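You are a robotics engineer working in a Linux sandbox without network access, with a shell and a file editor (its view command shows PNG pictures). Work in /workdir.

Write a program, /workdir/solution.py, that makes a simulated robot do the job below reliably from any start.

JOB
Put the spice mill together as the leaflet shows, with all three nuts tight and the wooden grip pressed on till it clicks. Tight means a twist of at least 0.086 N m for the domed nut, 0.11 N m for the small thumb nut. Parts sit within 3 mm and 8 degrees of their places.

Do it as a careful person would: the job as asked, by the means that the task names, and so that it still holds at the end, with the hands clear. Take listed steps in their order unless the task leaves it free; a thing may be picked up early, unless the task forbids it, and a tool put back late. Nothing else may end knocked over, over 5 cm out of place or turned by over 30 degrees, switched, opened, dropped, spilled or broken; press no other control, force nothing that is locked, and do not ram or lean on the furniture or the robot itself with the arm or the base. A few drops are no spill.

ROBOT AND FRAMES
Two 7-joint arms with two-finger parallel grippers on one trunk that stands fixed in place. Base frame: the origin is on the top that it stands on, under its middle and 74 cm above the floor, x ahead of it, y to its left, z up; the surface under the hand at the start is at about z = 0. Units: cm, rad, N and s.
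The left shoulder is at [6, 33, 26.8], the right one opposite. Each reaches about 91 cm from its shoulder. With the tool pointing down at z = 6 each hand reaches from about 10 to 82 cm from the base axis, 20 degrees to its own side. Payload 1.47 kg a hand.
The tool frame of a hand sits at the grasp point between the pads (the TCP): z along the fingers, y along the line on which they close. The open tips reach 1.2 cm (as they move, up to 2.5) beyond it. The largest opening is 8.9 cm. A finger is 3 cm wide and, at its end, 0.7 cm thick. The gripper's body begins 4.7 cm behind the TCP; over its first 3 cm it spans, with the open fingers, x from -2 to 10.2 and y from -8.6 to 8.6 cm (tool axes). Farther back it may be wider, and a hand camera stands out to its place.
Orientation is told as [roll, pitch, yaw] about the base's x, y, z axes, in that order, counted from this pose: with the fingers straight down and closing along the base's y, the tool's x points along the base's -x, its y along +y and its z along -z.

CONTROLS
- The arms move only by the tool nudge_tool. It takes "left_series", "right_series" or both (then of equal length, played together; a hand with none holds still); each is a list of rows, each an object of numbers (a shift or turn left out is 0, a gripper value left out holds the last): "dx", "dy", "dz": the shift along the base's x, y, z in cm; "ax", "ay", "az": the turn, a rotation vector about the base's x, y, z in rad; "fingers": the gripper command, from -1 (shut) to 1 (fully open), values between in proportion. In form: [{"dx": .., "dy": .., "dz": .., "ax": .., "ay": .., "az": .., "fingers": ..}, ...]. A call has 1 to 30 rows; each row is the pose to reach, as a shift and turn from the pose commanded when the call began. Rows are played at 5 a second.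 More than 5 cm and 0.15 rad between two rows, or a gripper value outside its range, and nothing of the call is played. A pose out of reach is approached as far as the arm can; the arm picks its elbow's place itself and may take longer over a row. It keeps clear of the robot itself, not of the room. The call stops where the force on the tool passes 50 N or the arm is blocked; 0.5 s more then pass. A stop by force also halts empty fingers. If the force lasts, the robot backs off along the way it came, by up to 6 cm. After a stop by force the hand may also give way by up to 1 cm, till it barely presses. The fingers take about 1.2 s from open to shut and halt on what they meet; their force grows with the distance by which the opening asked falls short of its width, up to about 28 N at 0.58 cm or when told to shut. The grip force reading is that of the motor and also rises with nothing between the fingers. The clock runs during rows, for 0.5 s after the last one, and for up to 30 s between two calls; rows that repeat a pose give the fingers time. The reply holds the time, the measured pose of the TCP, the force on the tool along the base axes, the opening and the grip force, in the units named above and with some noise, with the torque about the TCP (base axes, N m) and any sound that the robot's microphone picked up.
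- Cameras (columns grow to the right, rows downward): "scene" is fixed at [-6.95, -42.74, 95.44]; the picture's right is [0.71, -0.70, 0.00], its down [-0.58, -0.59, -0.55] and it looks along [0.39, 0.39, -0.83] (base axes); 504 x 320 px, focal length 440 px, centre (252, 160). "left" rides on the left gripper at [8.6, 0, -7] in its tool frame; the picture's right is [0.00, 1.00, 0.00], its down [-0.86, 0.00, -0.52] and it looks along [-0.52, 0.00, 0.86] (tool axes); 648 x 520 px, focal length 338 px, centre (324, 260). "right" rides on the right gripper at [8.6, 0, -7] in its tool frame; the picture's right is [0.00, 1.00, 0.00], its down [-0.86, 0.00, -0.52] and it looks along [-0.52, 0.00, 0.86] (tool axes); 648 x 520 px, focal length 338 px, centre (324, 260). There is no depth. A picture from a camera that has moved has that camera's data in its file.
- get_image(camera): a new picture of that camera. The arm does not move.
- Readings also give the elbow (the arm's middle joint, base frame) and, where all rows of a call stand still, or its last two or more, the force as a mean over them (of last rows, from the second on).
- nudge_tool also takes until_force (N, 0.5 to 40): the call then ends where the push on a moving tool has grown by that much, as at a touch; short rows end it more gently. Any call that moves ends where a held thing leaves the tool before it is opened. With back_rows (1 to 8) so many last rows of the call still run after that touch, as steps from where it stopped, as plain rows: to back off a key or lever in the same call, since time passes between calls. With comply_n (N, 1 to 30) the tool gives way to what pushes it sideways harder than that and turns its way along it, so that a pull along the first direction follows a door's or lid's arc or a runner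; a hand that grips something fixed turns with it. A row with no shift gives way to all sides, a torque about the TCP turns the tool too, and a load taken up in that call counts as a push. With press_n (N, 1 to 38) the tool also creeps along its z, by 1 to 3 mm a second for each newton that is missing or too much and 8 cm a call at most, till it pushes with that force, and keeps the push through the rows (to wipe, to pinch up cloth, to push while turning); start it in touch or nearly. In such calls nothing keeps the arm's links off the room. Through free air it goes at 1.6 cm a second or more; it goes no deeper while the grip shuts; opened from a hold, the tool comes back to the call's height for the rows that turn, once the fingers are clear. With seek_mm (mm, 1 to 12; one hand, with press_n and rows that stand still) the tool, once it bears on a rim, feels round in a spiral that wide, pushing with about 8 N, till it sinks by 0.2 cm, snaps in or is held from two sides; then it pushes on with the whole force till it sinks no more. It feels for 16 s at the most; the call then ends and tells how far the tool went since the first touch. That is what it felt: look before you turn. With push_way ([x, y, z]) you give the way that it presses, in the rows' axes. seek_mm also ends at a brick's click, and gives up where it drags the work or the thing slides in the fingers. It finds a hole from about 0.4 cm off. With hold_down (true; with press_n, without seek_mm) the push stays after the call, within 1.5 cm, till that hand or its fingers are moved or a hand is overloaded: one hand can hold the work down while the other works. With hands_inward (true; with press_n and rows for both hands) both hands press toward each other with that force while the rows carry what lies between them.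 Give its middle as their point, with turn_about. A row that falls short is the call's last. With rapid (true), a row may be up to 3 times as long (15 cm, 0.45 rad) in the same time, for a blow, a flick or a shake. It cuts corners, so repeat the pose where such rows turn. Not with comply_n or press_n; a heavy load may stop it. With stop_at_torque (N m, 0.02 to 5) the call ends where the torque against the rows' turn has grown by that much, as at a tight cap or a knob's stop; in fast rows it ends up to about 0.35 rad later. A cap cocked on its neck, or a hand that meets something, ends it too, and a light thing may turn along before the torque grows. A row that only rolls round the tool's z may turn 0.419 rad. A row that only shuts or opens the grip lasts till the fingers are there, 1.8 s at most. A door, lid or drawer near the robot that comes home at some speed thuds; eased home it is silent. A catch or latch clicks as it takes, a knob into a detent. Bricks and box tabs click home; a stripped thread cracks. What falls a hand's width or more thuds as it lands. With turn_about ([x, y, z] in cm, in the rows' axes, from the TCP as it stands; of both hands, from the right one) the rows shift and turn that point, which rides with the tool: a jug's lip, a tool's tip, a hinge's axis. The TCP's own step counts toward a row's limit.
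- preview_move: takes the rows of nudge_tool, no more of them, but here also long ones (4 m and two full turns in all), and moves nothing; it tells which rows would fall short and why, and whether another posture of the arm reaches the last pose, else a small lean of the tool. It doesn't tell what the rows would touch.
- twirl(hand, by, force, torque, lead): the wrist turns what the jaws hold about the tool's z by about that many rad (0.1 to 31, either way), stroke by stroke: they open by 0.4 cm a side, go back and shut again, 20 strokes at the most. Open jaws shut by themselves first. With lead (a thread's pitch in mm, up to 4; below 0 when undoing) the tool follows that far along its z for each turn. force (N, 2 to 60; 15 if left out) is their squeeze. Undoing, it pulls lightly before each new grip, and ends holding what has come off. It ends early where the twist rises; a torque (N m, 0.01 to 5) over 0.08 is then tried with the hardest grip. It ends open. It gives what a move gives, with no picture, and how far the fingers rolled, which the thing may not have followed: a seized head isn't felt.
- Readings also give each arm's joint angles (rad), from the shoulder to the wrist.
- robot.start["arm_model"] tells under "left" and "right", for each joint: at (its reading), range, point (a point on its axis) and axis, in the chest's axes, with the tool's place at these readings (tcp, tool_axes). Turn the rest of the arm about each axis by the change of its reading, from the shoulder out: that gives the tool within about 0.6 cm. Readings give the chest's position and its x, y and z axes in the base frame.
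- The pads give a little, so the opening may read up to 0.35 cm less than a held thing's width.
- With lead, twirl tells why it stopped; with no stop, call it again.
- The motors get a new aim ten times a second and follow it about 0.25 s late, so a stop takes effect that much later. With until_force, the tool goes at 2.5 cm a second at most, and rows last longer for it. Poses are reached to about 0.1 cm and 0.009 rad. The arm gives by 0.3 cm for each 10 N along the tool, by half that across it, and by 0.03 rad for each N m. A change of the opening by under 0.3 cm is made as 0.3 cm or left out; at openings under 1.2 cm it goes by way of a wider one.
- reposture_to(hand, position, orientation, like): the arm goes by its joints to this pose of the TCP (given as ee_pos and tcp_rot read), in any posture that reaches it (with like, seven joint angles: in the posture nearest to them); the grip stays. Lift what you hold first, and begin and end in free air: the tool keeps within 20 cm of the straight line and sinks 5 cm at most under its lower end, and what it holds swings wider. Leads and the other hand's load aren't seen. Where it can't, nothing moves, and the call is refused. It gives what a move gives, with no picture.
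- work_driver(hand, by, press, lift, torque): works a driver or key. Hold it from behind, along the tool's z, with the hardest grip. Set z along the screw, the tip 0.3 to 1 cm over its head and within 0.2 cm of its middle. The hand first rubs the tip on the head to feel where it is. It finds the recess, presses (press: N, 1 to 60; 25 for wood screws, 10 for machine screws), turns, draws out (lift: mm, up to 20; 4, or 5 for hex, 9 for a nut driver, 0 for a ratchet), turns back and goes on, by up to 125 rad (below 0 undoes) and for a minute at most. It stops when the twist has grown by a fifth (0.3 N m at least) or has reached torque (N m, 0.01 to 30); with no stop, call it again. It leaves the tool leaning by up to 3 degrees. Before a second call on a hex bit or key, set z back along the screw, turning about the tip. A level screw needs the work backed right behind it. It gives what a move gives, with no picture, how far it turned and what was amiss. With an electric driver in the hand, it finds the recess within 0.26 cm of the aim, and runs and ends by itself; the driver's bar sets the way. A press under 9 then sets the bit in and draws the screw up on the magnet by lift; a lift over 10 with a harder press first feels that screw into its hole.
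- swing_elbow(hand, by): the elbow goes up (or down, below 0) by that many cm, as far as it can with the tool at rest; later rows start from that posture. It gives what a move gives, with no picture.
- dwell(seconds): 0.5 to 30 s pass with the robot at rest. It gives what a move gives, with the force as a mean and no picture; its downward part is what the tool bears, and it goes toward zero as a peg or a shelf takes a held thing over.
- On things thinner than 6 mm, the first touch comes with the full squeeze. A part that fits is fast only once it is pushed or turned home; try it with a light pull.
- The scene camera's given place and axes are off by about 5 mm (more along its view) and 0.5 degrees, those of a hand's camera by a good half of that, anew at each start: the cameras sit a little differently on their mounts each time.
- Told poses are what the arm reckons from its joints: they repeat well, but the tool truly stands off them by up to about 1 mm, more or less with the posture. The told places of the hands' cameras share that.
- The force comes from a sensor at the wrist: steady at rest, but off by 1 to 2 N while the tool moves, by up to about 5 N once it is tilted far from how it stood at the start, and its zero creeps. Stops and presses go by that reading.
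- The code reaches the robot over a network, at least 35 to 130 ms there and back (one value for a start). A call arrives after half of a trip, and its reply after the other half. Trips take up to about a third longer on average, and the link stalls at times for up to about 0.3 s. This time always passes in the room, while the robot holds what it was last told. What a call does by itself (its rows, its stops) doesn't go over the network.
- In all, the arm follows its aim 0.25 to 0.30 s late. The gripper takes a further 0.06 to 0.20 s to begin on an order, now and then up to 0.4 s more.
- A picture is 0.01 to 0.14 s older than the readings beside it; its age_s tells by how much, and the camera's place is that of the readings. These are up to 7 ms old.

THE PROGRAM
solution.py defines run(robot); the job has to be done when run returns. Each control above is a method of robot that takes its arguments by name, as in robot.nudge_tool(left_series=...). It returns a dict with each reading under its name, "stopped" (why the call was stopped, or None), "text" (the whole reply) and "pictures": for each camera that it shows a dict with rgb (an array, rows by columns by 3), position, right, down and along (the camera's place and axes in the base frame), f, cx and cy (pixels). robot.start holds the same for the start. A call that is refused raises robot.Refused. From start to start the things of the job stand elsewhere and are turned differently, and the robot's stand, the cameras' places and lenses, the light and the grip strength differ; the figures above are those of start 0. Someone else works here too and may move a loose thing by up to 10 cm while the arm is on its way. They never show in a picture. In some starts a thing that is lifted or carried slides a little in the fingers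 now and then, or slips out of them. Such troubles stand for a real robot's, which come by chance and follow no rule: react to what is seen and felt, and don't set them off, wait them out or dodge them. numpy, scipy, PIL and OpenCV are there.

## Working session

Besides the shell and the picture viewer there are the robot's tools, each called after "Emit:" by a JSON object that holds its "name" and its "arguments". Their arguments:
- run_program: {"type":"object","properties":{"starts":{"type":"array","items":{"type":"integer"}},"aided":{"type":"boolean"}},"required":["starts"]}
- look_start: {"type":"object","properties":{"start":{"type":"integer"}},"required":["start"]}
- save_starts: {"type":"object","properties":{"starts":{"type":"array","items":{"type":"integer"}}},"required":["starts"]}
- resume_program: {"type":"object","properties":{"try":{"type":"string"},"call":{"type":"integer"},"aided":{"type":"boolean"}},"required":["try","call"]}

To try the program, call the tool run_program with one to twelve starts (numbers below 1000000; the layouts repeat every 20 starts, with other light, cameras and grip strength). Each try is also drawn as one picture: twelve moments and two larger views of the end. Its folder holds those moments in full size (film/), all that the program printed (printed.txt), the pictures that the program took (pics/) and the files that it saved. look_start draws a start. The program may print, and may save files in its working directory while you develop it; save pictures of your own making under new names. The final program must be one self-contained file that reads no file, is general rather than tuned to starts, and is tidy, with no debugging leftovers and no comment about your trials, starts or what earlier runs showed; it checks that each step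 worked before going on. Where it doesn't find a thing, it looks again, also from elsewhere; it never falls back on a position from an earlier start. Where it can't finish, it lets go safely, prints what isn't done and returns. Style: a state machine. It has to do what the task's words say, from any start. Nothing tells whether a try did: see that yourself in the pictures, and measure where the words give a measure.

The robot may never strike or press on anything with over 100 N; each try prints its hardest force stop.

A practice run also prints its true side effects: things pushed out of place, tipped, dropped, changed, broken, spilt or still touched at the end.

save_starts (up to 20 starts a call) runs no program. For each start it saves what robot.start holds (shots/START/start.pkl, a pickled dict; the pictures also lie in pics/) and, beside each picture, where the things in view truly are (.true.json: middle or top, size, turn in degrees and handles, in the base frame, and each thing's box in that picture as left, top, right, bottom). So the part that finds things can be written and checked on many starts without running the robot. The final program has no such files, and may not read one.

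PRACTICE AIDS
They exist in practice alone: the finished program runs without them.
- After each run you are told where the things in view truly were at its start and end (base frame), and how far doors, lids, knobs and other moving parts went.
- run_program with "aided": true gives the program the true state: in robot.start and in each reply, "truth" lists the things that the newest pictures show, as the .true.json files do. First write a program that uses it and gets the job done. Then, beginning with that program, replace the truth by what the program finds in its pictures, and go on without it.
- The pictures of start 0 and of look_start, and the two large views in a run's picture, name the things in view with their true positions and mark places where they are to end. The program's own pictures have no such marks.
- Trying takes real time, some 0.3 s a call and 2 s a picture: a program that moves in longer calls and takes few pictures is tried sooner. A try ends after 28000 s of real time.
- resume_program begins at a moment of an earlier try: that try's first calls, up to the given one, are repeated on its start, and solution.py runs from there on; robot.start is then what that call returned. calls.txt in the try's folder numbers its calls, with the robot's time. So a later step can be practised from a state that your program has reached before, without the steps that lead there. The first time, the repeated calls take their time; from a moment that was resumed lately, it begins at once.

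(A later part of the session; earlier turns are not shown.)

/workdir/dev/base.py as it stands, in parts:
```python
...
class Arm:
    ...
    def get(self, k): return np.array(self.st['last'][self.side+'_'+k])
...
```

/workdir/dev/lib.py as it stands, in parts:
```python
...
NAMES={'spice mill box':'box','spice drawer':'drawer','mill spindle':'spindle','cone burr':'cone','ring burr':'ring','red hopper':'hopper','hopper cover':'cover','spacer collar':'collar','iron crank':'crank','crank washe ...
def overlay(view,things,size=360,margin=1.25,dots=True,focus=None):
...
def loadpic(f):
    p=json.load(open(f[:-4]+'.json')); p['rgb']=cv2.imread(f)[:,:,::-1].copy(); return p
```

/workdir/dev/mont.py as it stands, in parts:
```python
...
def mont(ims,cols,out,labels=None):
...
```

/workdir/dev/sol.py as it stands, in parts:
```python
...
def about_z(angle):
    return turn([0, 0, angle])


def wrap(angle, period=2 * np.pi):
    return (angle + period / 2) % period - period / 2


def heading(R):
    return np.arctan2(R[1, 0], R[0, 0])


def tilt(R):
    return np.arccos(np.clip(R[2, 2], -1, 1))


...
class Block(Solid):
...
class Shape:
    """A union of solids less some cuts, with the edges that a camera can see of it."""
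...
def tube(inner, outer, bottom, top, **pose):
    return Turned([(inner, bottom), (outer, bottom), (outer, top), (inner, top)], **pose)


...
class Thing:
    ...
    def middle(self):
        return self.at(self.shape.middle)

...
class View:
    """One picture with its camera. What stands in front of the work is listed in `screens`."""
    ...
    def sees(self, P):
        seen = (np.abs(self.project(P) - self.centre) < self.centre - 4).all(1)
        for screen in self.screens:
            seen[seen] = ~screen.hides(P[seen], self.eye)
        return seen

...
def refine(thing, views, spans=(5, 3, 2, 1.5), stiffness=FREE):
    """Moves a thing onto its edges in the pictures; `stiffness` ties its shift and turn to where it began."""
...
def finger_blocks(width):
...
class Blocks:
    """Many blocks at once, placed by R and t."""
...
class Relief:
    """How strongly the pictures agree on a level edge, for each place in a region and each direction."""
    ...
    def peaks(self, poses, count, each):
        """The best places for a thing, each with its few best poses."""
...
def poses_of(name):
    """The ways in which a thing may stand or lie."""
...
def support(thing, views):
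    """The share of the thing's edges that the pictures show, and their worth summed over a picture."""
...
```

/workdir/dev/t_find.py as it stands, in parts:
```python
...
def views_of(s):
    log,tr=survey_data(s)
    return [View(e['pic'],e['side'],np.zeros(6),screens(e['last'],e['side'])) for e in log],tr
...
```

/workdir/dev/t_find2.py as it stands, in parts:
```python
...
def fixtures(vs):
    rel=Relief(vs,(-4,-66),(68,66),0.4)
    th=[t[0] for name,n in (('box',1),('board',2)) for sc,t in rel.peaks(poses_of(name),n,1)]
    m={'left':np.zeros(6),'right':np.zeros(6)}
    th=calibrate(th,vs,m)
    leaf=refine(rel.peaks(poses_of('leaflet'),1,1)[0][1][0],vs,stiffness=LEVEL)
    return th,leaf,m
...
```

```bash
cd /workdir; (python dev/t_find2.py 1 2 3 4 5 6 7 8 9 >/tmp/a.txt & python dev/t_find2.py 10 12 13 14 15 16 17 18 19 > /tmp/b.txt; wait); cat > dev/t_stat.py <<'E'
import pickle,numpy as np
np.set_printoptions(precision=2,suppress=True,linewidth=220)
R={s:pickle.load(open(f'/tmp/rec{s}.pkl','rb')) for s in range(20)}
for name in ('drawer','hopper','cover','crank','ring','cone','collar','thumb nut','domed nut','grip'):
    T=[];F=[];miss=[]
    for s in R:
        r=np.array([x[1:] for x in R[s] if x[0]==name])
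        t=r[r[:,7]<0.7]
        for k in range(2 if name=='thumb nut' else 1):
            if not len(t): miss.append(s); continue
            b=t[t[:,3].argmax()]; T.append([s,*b]); t=t[np.linalg.norm(t[:,10:12]-b[10:12],axis=1)>1.5]
        F+=[[s,*x] for x in r[r[:,7]>2]]
    T=np.array(T);F=np.array(F)
    print(name,'miss',miss,'rank',T[:,1].max(),'err',T[:,8].max().round(2),'tilt err',[(int(t[0]),int(t[9]),int(t[10])) for t in T if abs(t[9]-t[10])>7])
    print('   min',T[:,2:8].min(0),'max',T[:,2:8].max(0))
    lo=T[:,5:8].min(0)-[.2,.06,.08]; hi=T[:,5:8].max(0)+[.2,.06,.08]
    G=F[((F[:,5:8]>lo)&(F[:,5:8]<hi)).all(1)]; G=G[np.argsort(-G[:,4])[:3]]
    for g in G: print('      false',g[0],g[2:8],g[11:15])
E
python dev/t_stat.py
```

```text
drawer miss [] rank 0.0 err 0.31 tilt err []
   min [ 0.45  0.61 17.52 -0.44 -0.12 -0.01] max [ 0.52  0.74 26.14 -0.04  0.02  0.2 ]
      false 13.0 [ 0.47  0.56 15.25 -0.17 -0.17  0.03] [27.47 20.76  1.67  6.  ]
      false 17.0 [ 0.46  0.54 14.52 -0.25 -0.06  0.01] [27.49 20.78  1.61  6.  ]
      false 14.0 [ 0.44  0.5  11.96 -0.22 -0.08  0.05] [27.56 20.81  1.58  6.  ]
hopper miss [] rank 0.0 err 0.33 tilt err []
   min [ 0.46  0.7  34.65 -1.12  0.42 -0.22] max [ 0.52  0.78 44.2  -0.78  0.79 -0.15]
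cover miss [] rank 0.0 err 0.51 tilt err []
   min [ 0.4   0.59 10.37 -0.21 -0.25 -0.35] max [ 0.52  0.78 16.96  0.31 -0.11 -0.19]
      false 0.0 [ 0.23  0.39  3.23 -0.06 -0.14 -0.2 ] [51.29 -6.33  2.47  2.  ]
      false 6.0 [ 0.25  0.41  2.56 -0.26 -0.12 -0.19] [50.49  5.02  3.2   3.  ]
      false 16.0 [ 0.29  0.38  2.38 -0.38 -0.09 -0.2 ] [45.45  7.8   1.63  4.  ]
crank miss [7, 10] rank 0.0 err 0.36 tilt err [(15, 39, 28)]
   min [ 0.42  0.67 11.06 -1.   -0.38 -0.33] max [ 0.58  0.84 19.66 -0.37 -0.03 -0.2 ]
      false 7.0 [ 0.39  0.56  7.99 -0.52 -0.14 -0.31] [ 44.38 -14.86   1.16   6.  ]
      false 11.0 [ 0.38  0.54  7.73 -0.57 -0.17 -0.31] [ 33.49 -12.95   1.12   4.  ]
      false 7.0 [ 0.39  0.57  7.6  -0.2  -0.11 -0.19] [48.78 11.5   2.39  5.  ]
ring miss [] rank 0.0 err 0.29 tilt err [(18, 0, 14)]
   min [ 0.36  0.5   6.62 -0.41 -0.39 -0.27] max [ 0.48  0.68 11.68 -0.09 -0.16 -0.13]
      false 18.0 [ 0.22  0.34  1.04 -0.01 -0.14 -0.19] [ 50.   -15.32   2.02   5.  ]
      false 12.0 [ 0.2   0.33  0.89 -0.08 -0.11 -0.05] [43.82 22.67  1.7   6.  ]
      false 12.0 [ 0.21  0.32  0.54 -0.28 -0.11 -0.09] [45.01  9.72  2.66  4.  ]
cone miss [] rank 6.0 err 0.68 tilt err [(0, 0, 133), (1, 0, 72), (3, 0, 17), (6, 0, 136), (7, 0, 144), (10, 0, 8), (13, 0, 18), (14, 0, 142)]
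   min [ 0.36  0.51  2.66 -0.49 -0.39 -0.33] max [ 0.47  0.79  7.28 -0.18 -0.17 -0.2 ]
      false 4.0 [ 0.51  0.57  4.21 -0.27 -0.17 -0.31] [ 36.66 -11.94   2.09   5.  ]
      false 4.0 [ 0.51  0.55  3.83 -0.27 -0.2  -0.29] [ 37.14 -12.02   1.42   5.  ]
      false 8.0 [ 0.49  0.52  3.26 -0.27 -0.14 -0.29] [ 39.06 -13.7    1.32   6.  ]
collar miss [18] rank 4.0 err 0.7 tilt err [(1, 0, 178), (2, 27, 36), (6, 0, 9), (8, 0, 178), (9, 0, 179), (10, 0, 178), (13, 29, 19), (15, 0, 177), (19, 0, 8)]
   min [ 0.44  0.64  4.1  -1.51 -0.25 -0.31] max [ 0.56  0.88  8.09 -0.52  0.02  0.01]
      false 11.0 [ 0.45  0.54  3.14 -0.43 -0.26 -0.19] [31.94 22.03  1.63  6.  ]
      false 11.0 [ 0.45  0.54  3.06 -0.41 -0.29 -0.27] [31.9  22.1   1.56  6.  ]
      false 12.0 [ 0.42  0.5   2.84 -0.84 -0.13 -0.31] [ 40.99 -13.54   1.64   6.  ]
thumb nut miss [] rank 8.0 err 0.66 tilt err [(1, 0, 12), (2, 0, 22), (2, 0, 8), (3, 0, 7), (4, 0, 8), (12, 0, 10), (15, 0, 7), (15, 0, 11), (16, 0, 12), (16, 0, 24), (17, 0, 8), (19, 0, 17)]
   min [ 0.35  0.52  1.9  -0.81 -0.25 -0.26] max [0.51 0.81 4.86 0.43 0.24 0.7 ]
      false 12.0 [ 0.54  0.78  4.5  -0.44 -0.05  0.46] [ 32.26 -11.62   1.21   4.  ]
      false 12.0 [ 0.54  0.78  4.48 -0.48 -0.04  0.5 ] [ 32.19 -11.69   1.13   4.  ]
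      false 12.0 [ 0.54  0.76  4.41 -0.29 -0.13  0.36] [ 32.13 -11.27   1.4    4.  ]
domed nut miss [] rank 4.0 err 0.67 tilt err [(0, 32, 16), (1, 23, 9), (3, 25, 16), (4, 21, 42), (5, 0, 7), (6, 0, 10), (7, 0, 9), (8, 0, 7), (9, 0, 10), (15, 26, 12), (19, 0, 7)]
   min [ 0.43  0.63  4.17 -0.92 -0.13  0.15] max [ 0.56  0.83  6.98 -0.46  0.14  0.73]
      false 7.0 [ 0.49  0.68  4.77 -0.34  0.07  0.3 ] [ 26.81 -38.78   1.38   4.  ]
      false 7.0 [ 0.49  0.64  4.62 -0.41  0.11  0.2 ] [ 26.76 -38.82   1.41   4.  ]
      false 8.0 [ 0.44  0.66  4.45 -0.29 -0.1   0.22] [ 15.97 -27.19   2.37   4.  ]
grip miss [1, 15] rank 11.0 err 0.58 tilt err [(0, 88, 67), (2, 88, 70), (4, 57, 20), (5, 90, 77), (8, 90, 80), (12, 143, 17), (17, 88, 40)]
   min [ 0.35  0.43  0.98 -0.04 -0.14 -0.04] max [ 0.46  0.64  3.24  0.2  -0.    0.13]
      false 18.0 [ 0.45  0.57  2.03 -0.21 -0.11  0.13] [ 41.62 -51.24   1.46   2.  ]
      false 8.0 [ 0.46  0.54  1.73 -0.1  -0.03 -0.08] [ 15.55 -27.39   1.64   4.  ]
      false 1.0 [ 0.42  0.45  1.61  0.   -0.19 -0.05] [ 25.43 -14.85   1.7    4.  ]
```

```bash
cd /workdir; cat > dev/t_dims.py <<'E'
from t_find import *
CAL={'left':np.array([0.085,-0.13,-0.02,-0.0013,0.002,-0.0007]),'right':np.array([0.2,0.22,0.4,0.0017,0.004,0.001])}
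def close_views():
    vs=[]
    for f in sorted(glob.glob('runs/005_start0/pics/*.png')):
        if 'scene' in f: continue
        side='left' if 'left' in f else 'right'; p=loadpic(f)
        v=View(p,side,CAL[side],[]); Rt=v.told[1]@np.array([[0,1,0],[-.855,0,-.518],[-.518,0,.855]]); pt=v.told[0]-Rt@CAMERA_AT
        v.screens=[Blocks(finger_blocks(8.87),Rt,pt,0.05)]; v.name=f[-14:]; vs.append(v)
    return vs
def fit_all(vs,tr,names):
    out={}
    for t in tr:
        n=NAMES.get(t['name'])
        if n not in names: continue
        c=np.array(t['centre']); use=sorted([v for v in vs if v.sees(c[None])[0]],key=lambda v:np.linalg.norm(v.eye-c))[:4]
        if t['tilt']==0 and n not in ('crank','hopper','ring','drawer'): C=[Thing(SHAPES[n],np.eye(3),[*c[:2],t['foot_top_z'][0]])]
        else: C=Relief(use,c[:2]-9,c[:2]+9,0.15).peaks(poses_of(n),1,6)[0][1] if n in('crank','hopper','drawer','ring') else Relief(use,c[:2]-2.5,c[:2]+2.5,0.12).peaks(poses_of(n),1,12)[0][1]
        C=[refine(x,use) for x in C]; th=max(C,key=lambda x:support(x,use)[1])
        print(n,th.t,th.middle-c,round(np.degrees(tilt(th.R))),t['tilt'],np.array(support(th,use)),[round(np.linalg.norm(v.eye-c)) for v in use])
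        out[n]=(th,use)
    return out
if __name__=='__main__':
    vs=close_views(); _,tr=survey_data(0)
    F=fit_all(vs,tr,sys.argv[1:]); ims=[]
    for n,(th,use) in F.items():
        ims+=[overlay(v,th,320,dots=d) for v in use[:3] for d in (0,1)]
    mont(ims,6,'m1.png')
E
python dev/t_dims.py cone ring "thumb nut" "domed nut" grip
```

```text
cone [43.47 24.5   0.93] [ 0.06 -0.14  0.12] 4 0 [0.62 4.54] [20, 22, 23, 28]
ring [43.94 37.69  0.64] [ 0.03 -0.1  -0.01] 18 18 [0.59 8.46] [17, 19, 24, 30]
thumb nut [ 22.33 -25.92   0.84] [-0.13 -0.11  0.04] 3 0 [0.68 3.62] [16, 16, 16, 17]
thumb nut [ 26.08 -30.01   0.85] [-0.1  -0.1   0.05] 2 0 [0.66 3.39] [15, 16, 17, 19]
domed nut [ 46.78 -16.22   0.67] [-0.06 -0.04  0.02] 30 32 [0.61 3.53] [16, 17, 21, 22]
grip [ 45.92 -35.94   1.18] [-0.   -0.13  0.  ] 86 88 [0.67 3.34] [15, 17, 19, 19]
```

View /workdir/m1.png

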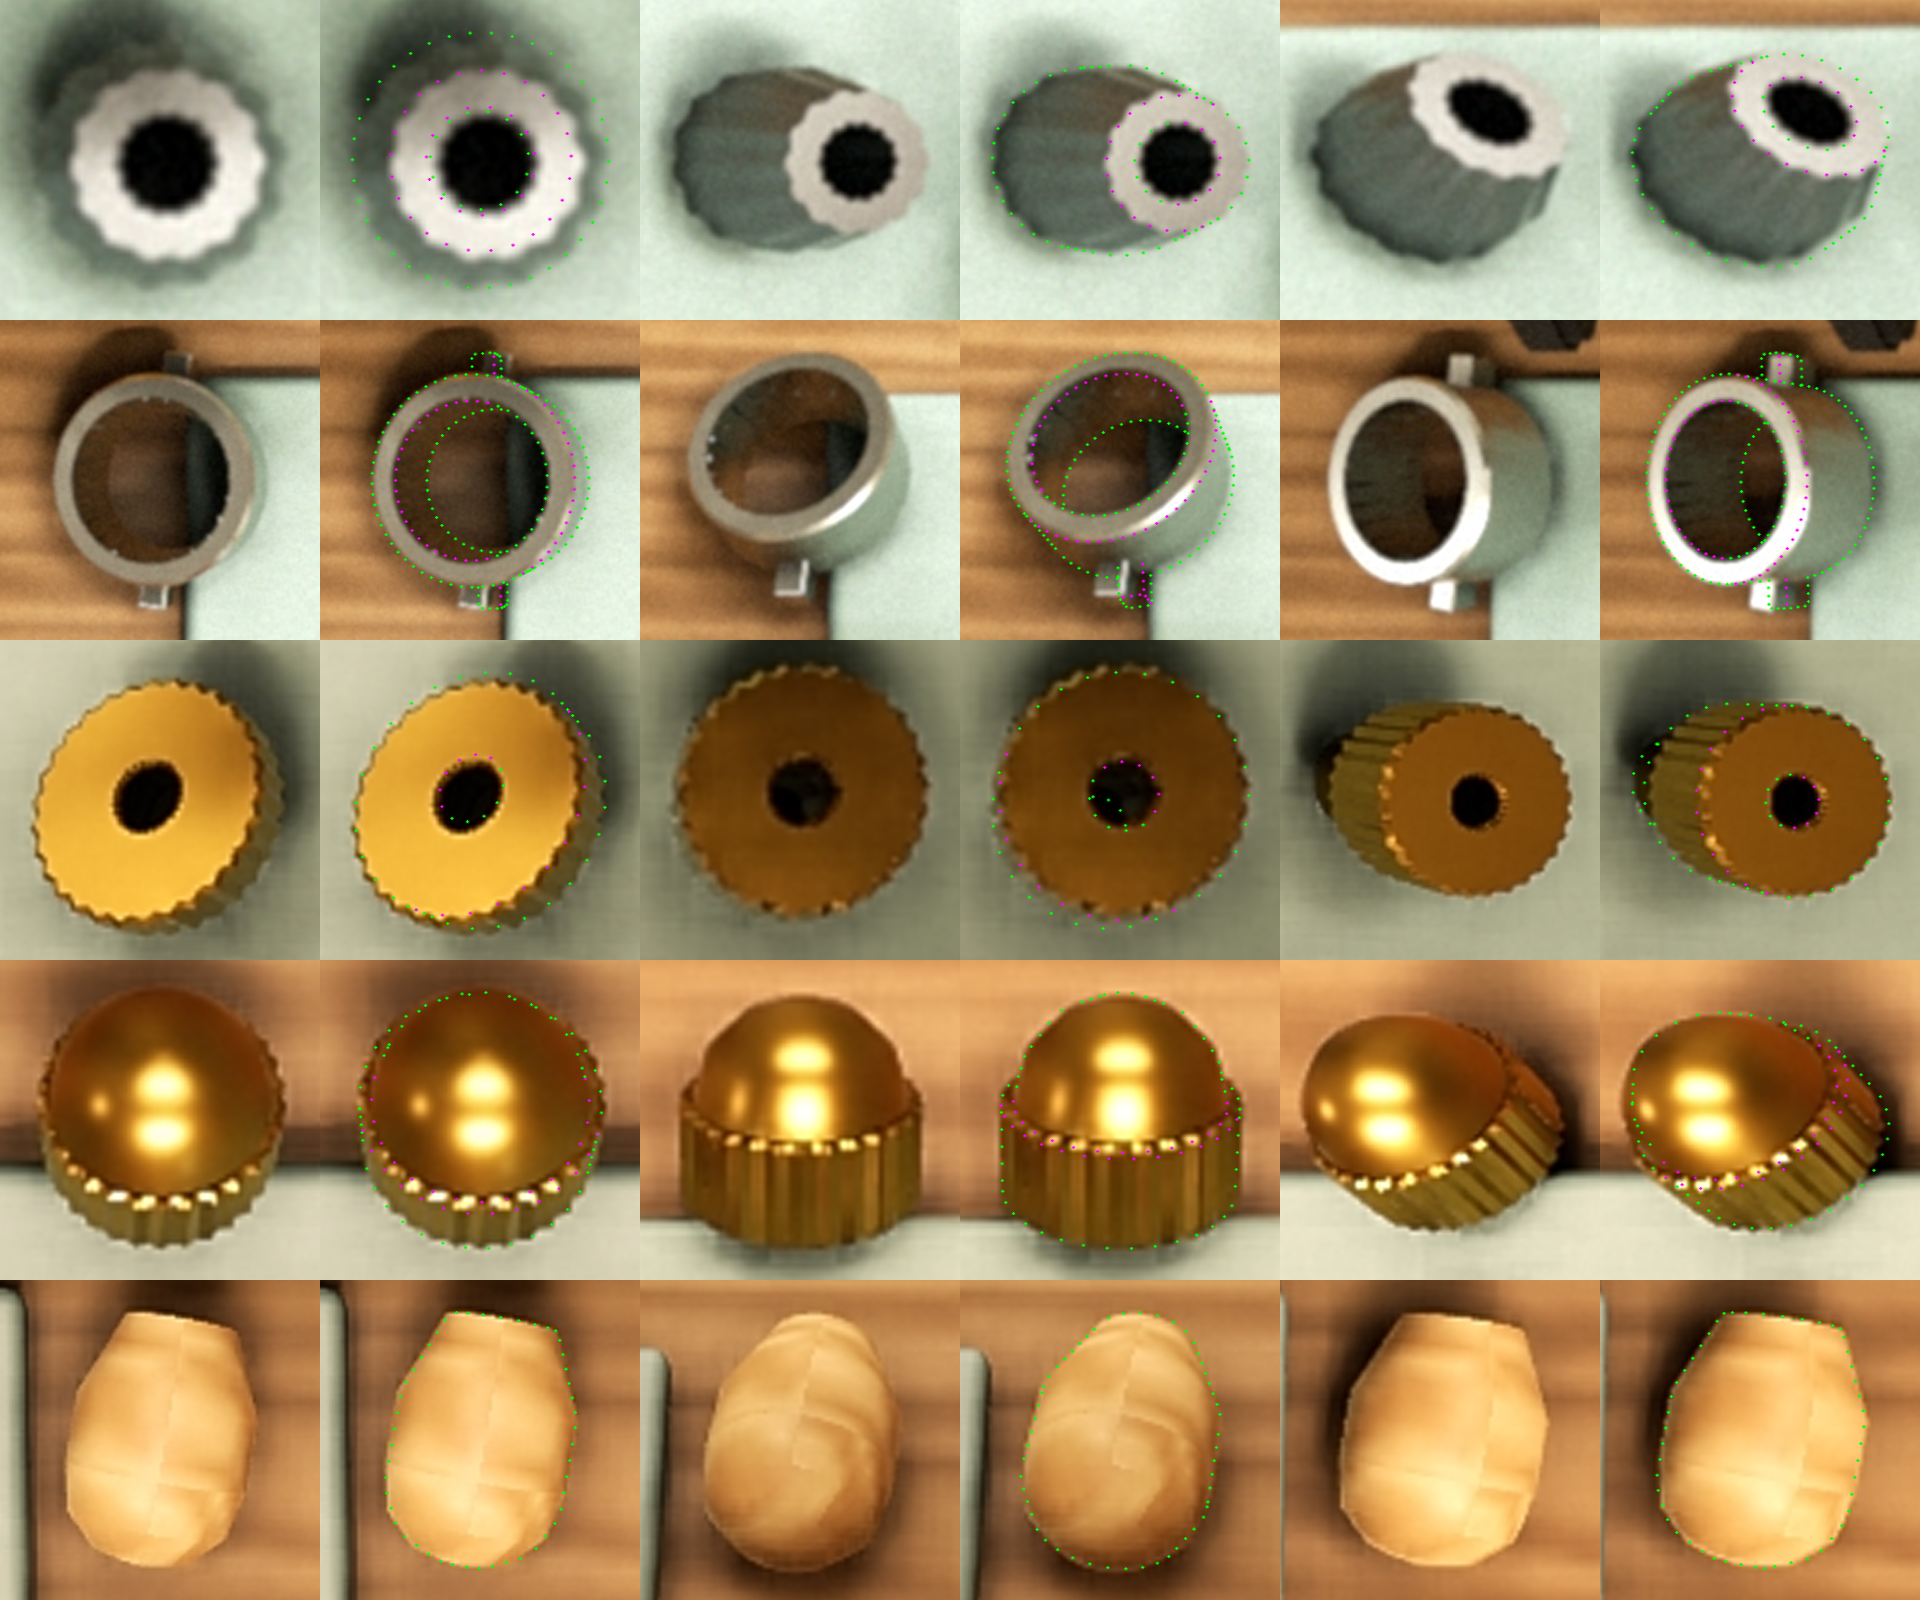

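```bash
cd /workdir; python dev/t_dims.py drawer hopper cover crank collar
```

```text
drawer [25.7  20.36  0.79] [ 0.08 -0.16 -0.01] 1 0 [ 0.59 14.92] [23, 23, 23, 26]
hopper [28.06 31.87  0.83] [ 0.05 -0.12  0.03] 0 0 [ 0.72 32.08] [21, 23, 25, 26]
cover [ 33.36 -34.29   0.81] [-0.05 -0.05  0.18] 11 11 [0.68 9.9 ] [17, 17, 19, 22]
collar [ 27.51 -20.5    0.91] [-0.08 -0.09  0.11] 1 0 [0.81 5.25] [15, 17, 18, 21]
crank [ 40.71 -28.32   0.83] [-0.11 -0.09  0.09] 2 0 [ 0.82 15.09] [16, 16, 17, 19]
```

View /workdir/m1.png

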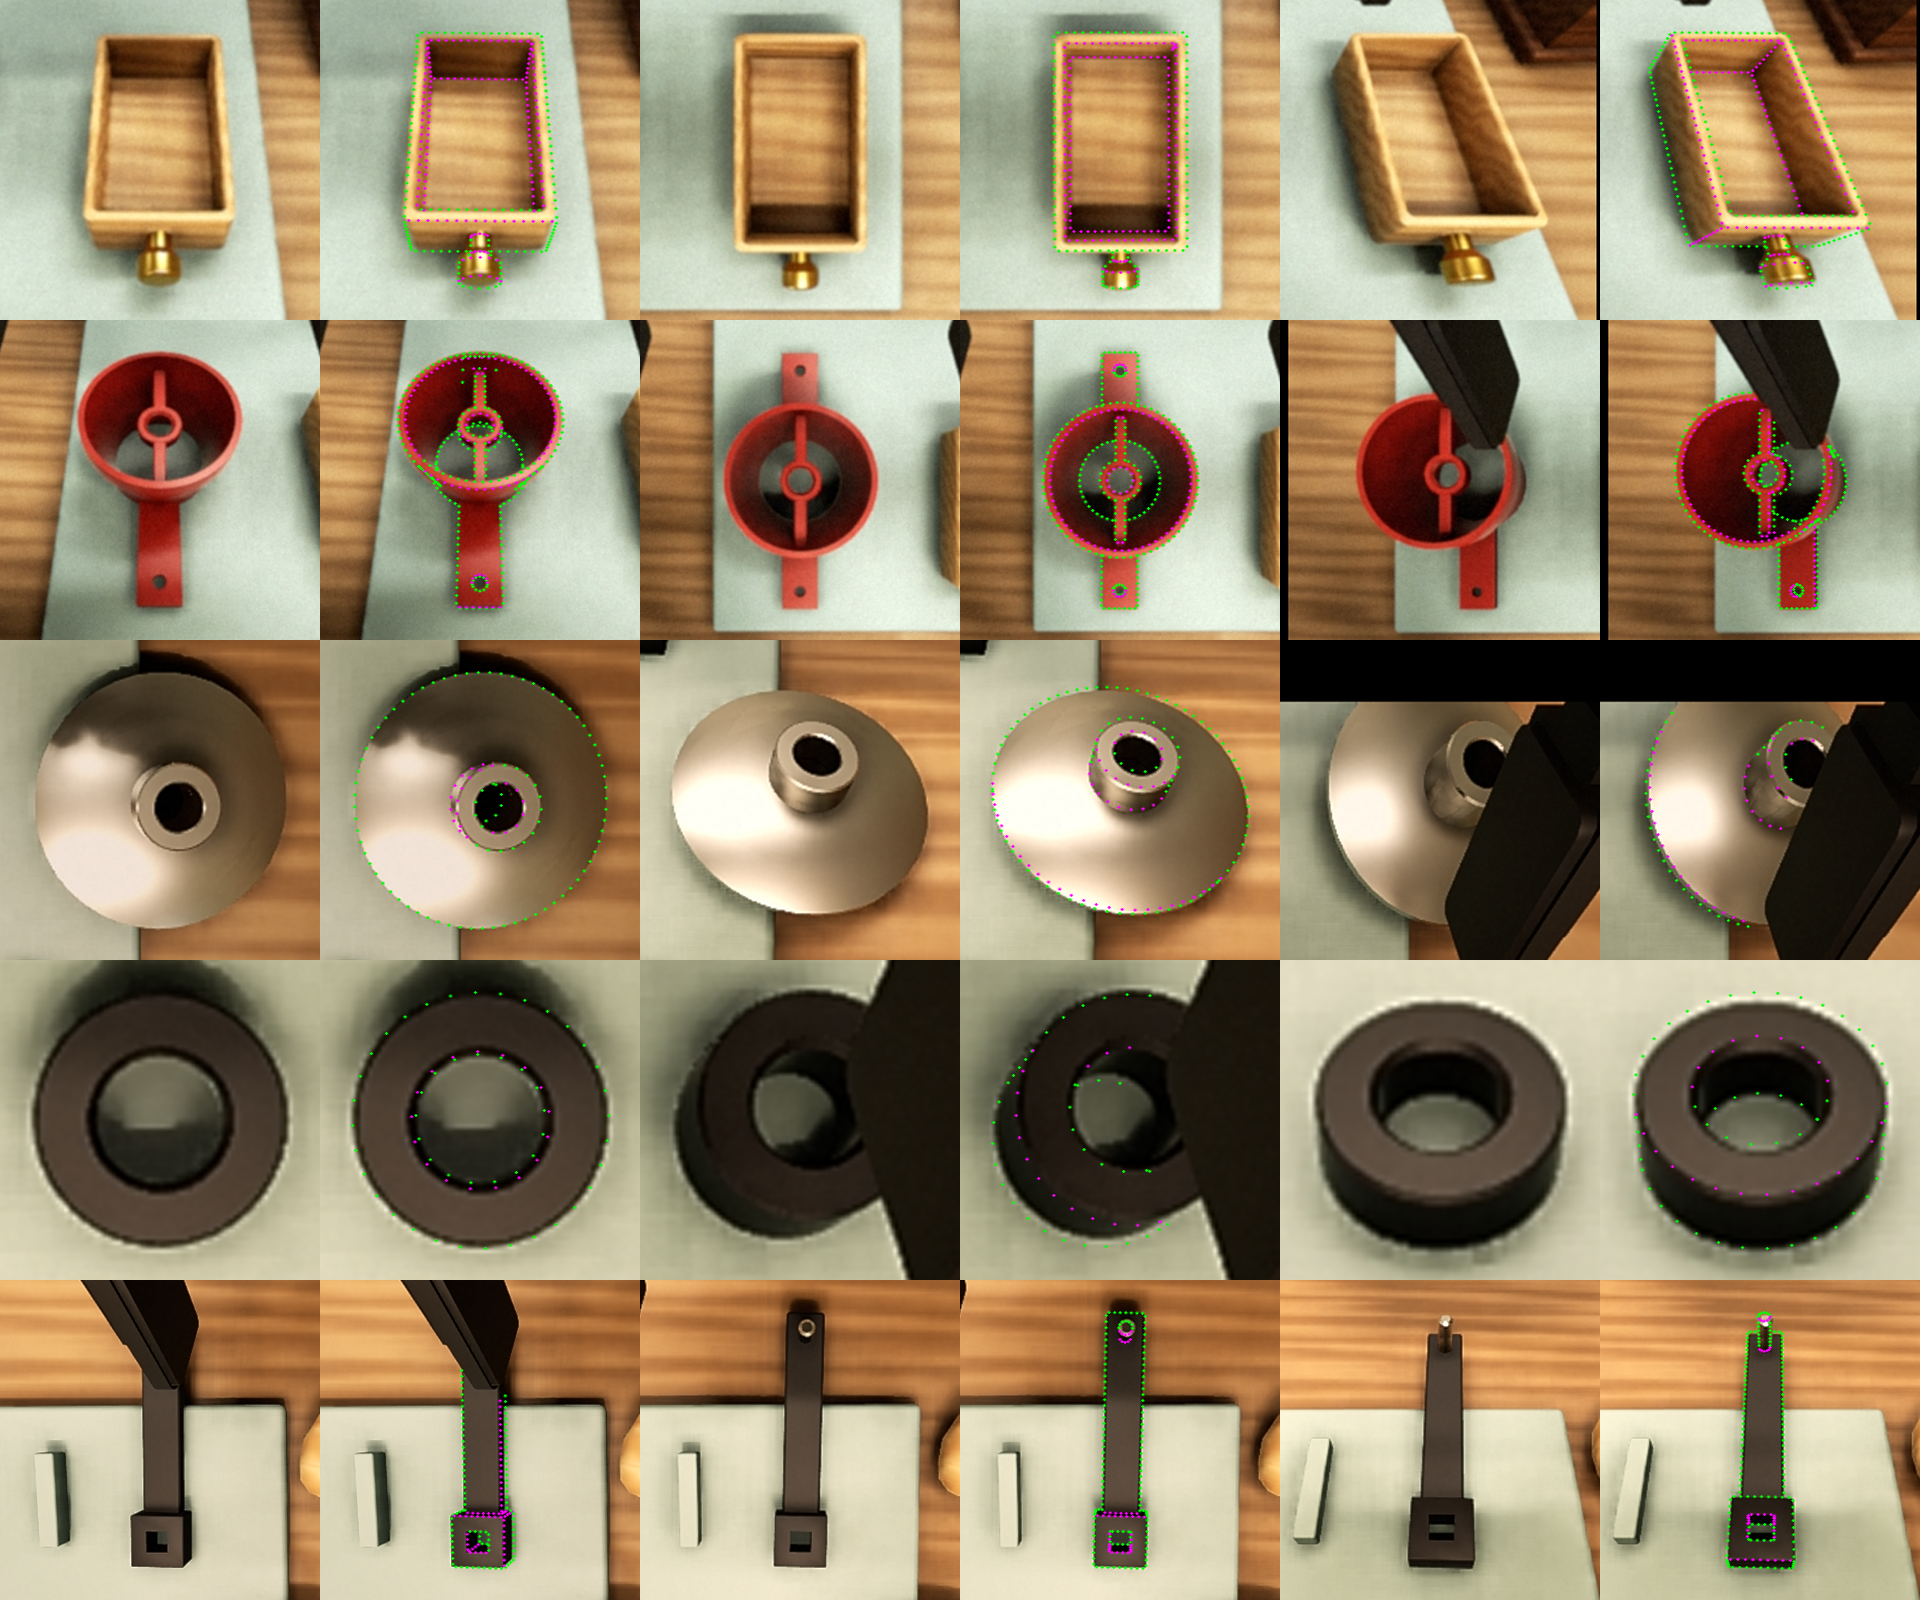

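```bash
cd /workdir; cat > dev/t_rail.py <<'E'
from t_find2 import *
def opt(make,d,items,steps=(0.3,0.1,0.04,0.02),keys=None):
    def sc(d):
        sh=make(**d); return np.mean([support(Thing(sh,R,t),vs)[0] for vs,R,t in items])
    for st in steps:
        for k in keys or d:
            c=d[k]+st*np.array([-3,-2,-1,0,1,2,3]); c=c[c*d[k]>0]; d[k]=round(float(c[np.argmax([sc({**d,k:x}) for x in c])]),2)
    print(d,sc(d)); return make(**d)
if __name__=='__main__':
    A=[];B=[]
    for s in (0,4,8,13):
        vs,tr=views_of(s); th,leaf,m=fixtures(vs)
        b=sorted(th[1:],key=lambda t:t.t[1]); R=[about_z(wrap(heading(x.R),np.pi)) for x in b]
        A.append((vs[6:],R[0],b[0].t)); B.append((vs[:6],R[1],b[1].t))
    r1=opt(lambda x,y,hx,hy,z:Shape([Block((x-hx,x+hx),(y-hy,y+hy),(0.8,z))]),dict(x=10,y=5.5,hx=2,hy=.35,z=1.6),A[:1]+A[3:])
    r2=opt(lambda x,y,hx,hy,z:Shape([Block((x-hx,x+hx),(y-hy,y+hy),(0.8,z))]),dict(x=10,y=-1.3,hx=2,hy=.35,z=1.6),A[:1]+A[2:])
    h=opt(lambda x,y,r,z:Shape([tube(0.6,r,0.8,z,at=(x,y,0))]),dict(x=9,y=-7.2,r=1.5,z=3.8),B)
    pg=opt(lambda x,y,r,z:Shape([tube(0.39,r,z-.3,z,at=(x,y,0))]),dict(x=-10,y=7.5,r=1.15,z=2.1),A)
    vs=close_views() if 0 else None
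    ims=[]
    for sh,I in ((r1,A),(r2,A),(h,B),(pg,A)):
        vs,R,t=I[0]; ims+=[overlay(v,Thing(sh,R,t),250,2) for v in vs if v.sees(Thing(sh,R,t).middle[None]+UP*2)[0]][:4]
    mont(ims,8,'m1.png')
E
python dev/t_rail.py
```

```text
{'x': 10.04, 'y': 6.06, 'hx': 1.86, 'hy': 0.33, 'z': 1.58} 0.6634981084758012
{'x': 10.0, 'y': -0.96, 'hx': 1.88, 'hy': 0.31, 'z': 1.7} 0.651311232173459
{'x': 8.98, 'y': -7.2, 'r': 1.54, 'z': 3.86} 0.5323193540323586
{'x': -10.0, 'y': 7.54, 'r': 0.01, 'z': 2.38} 0.7981467276371321
```

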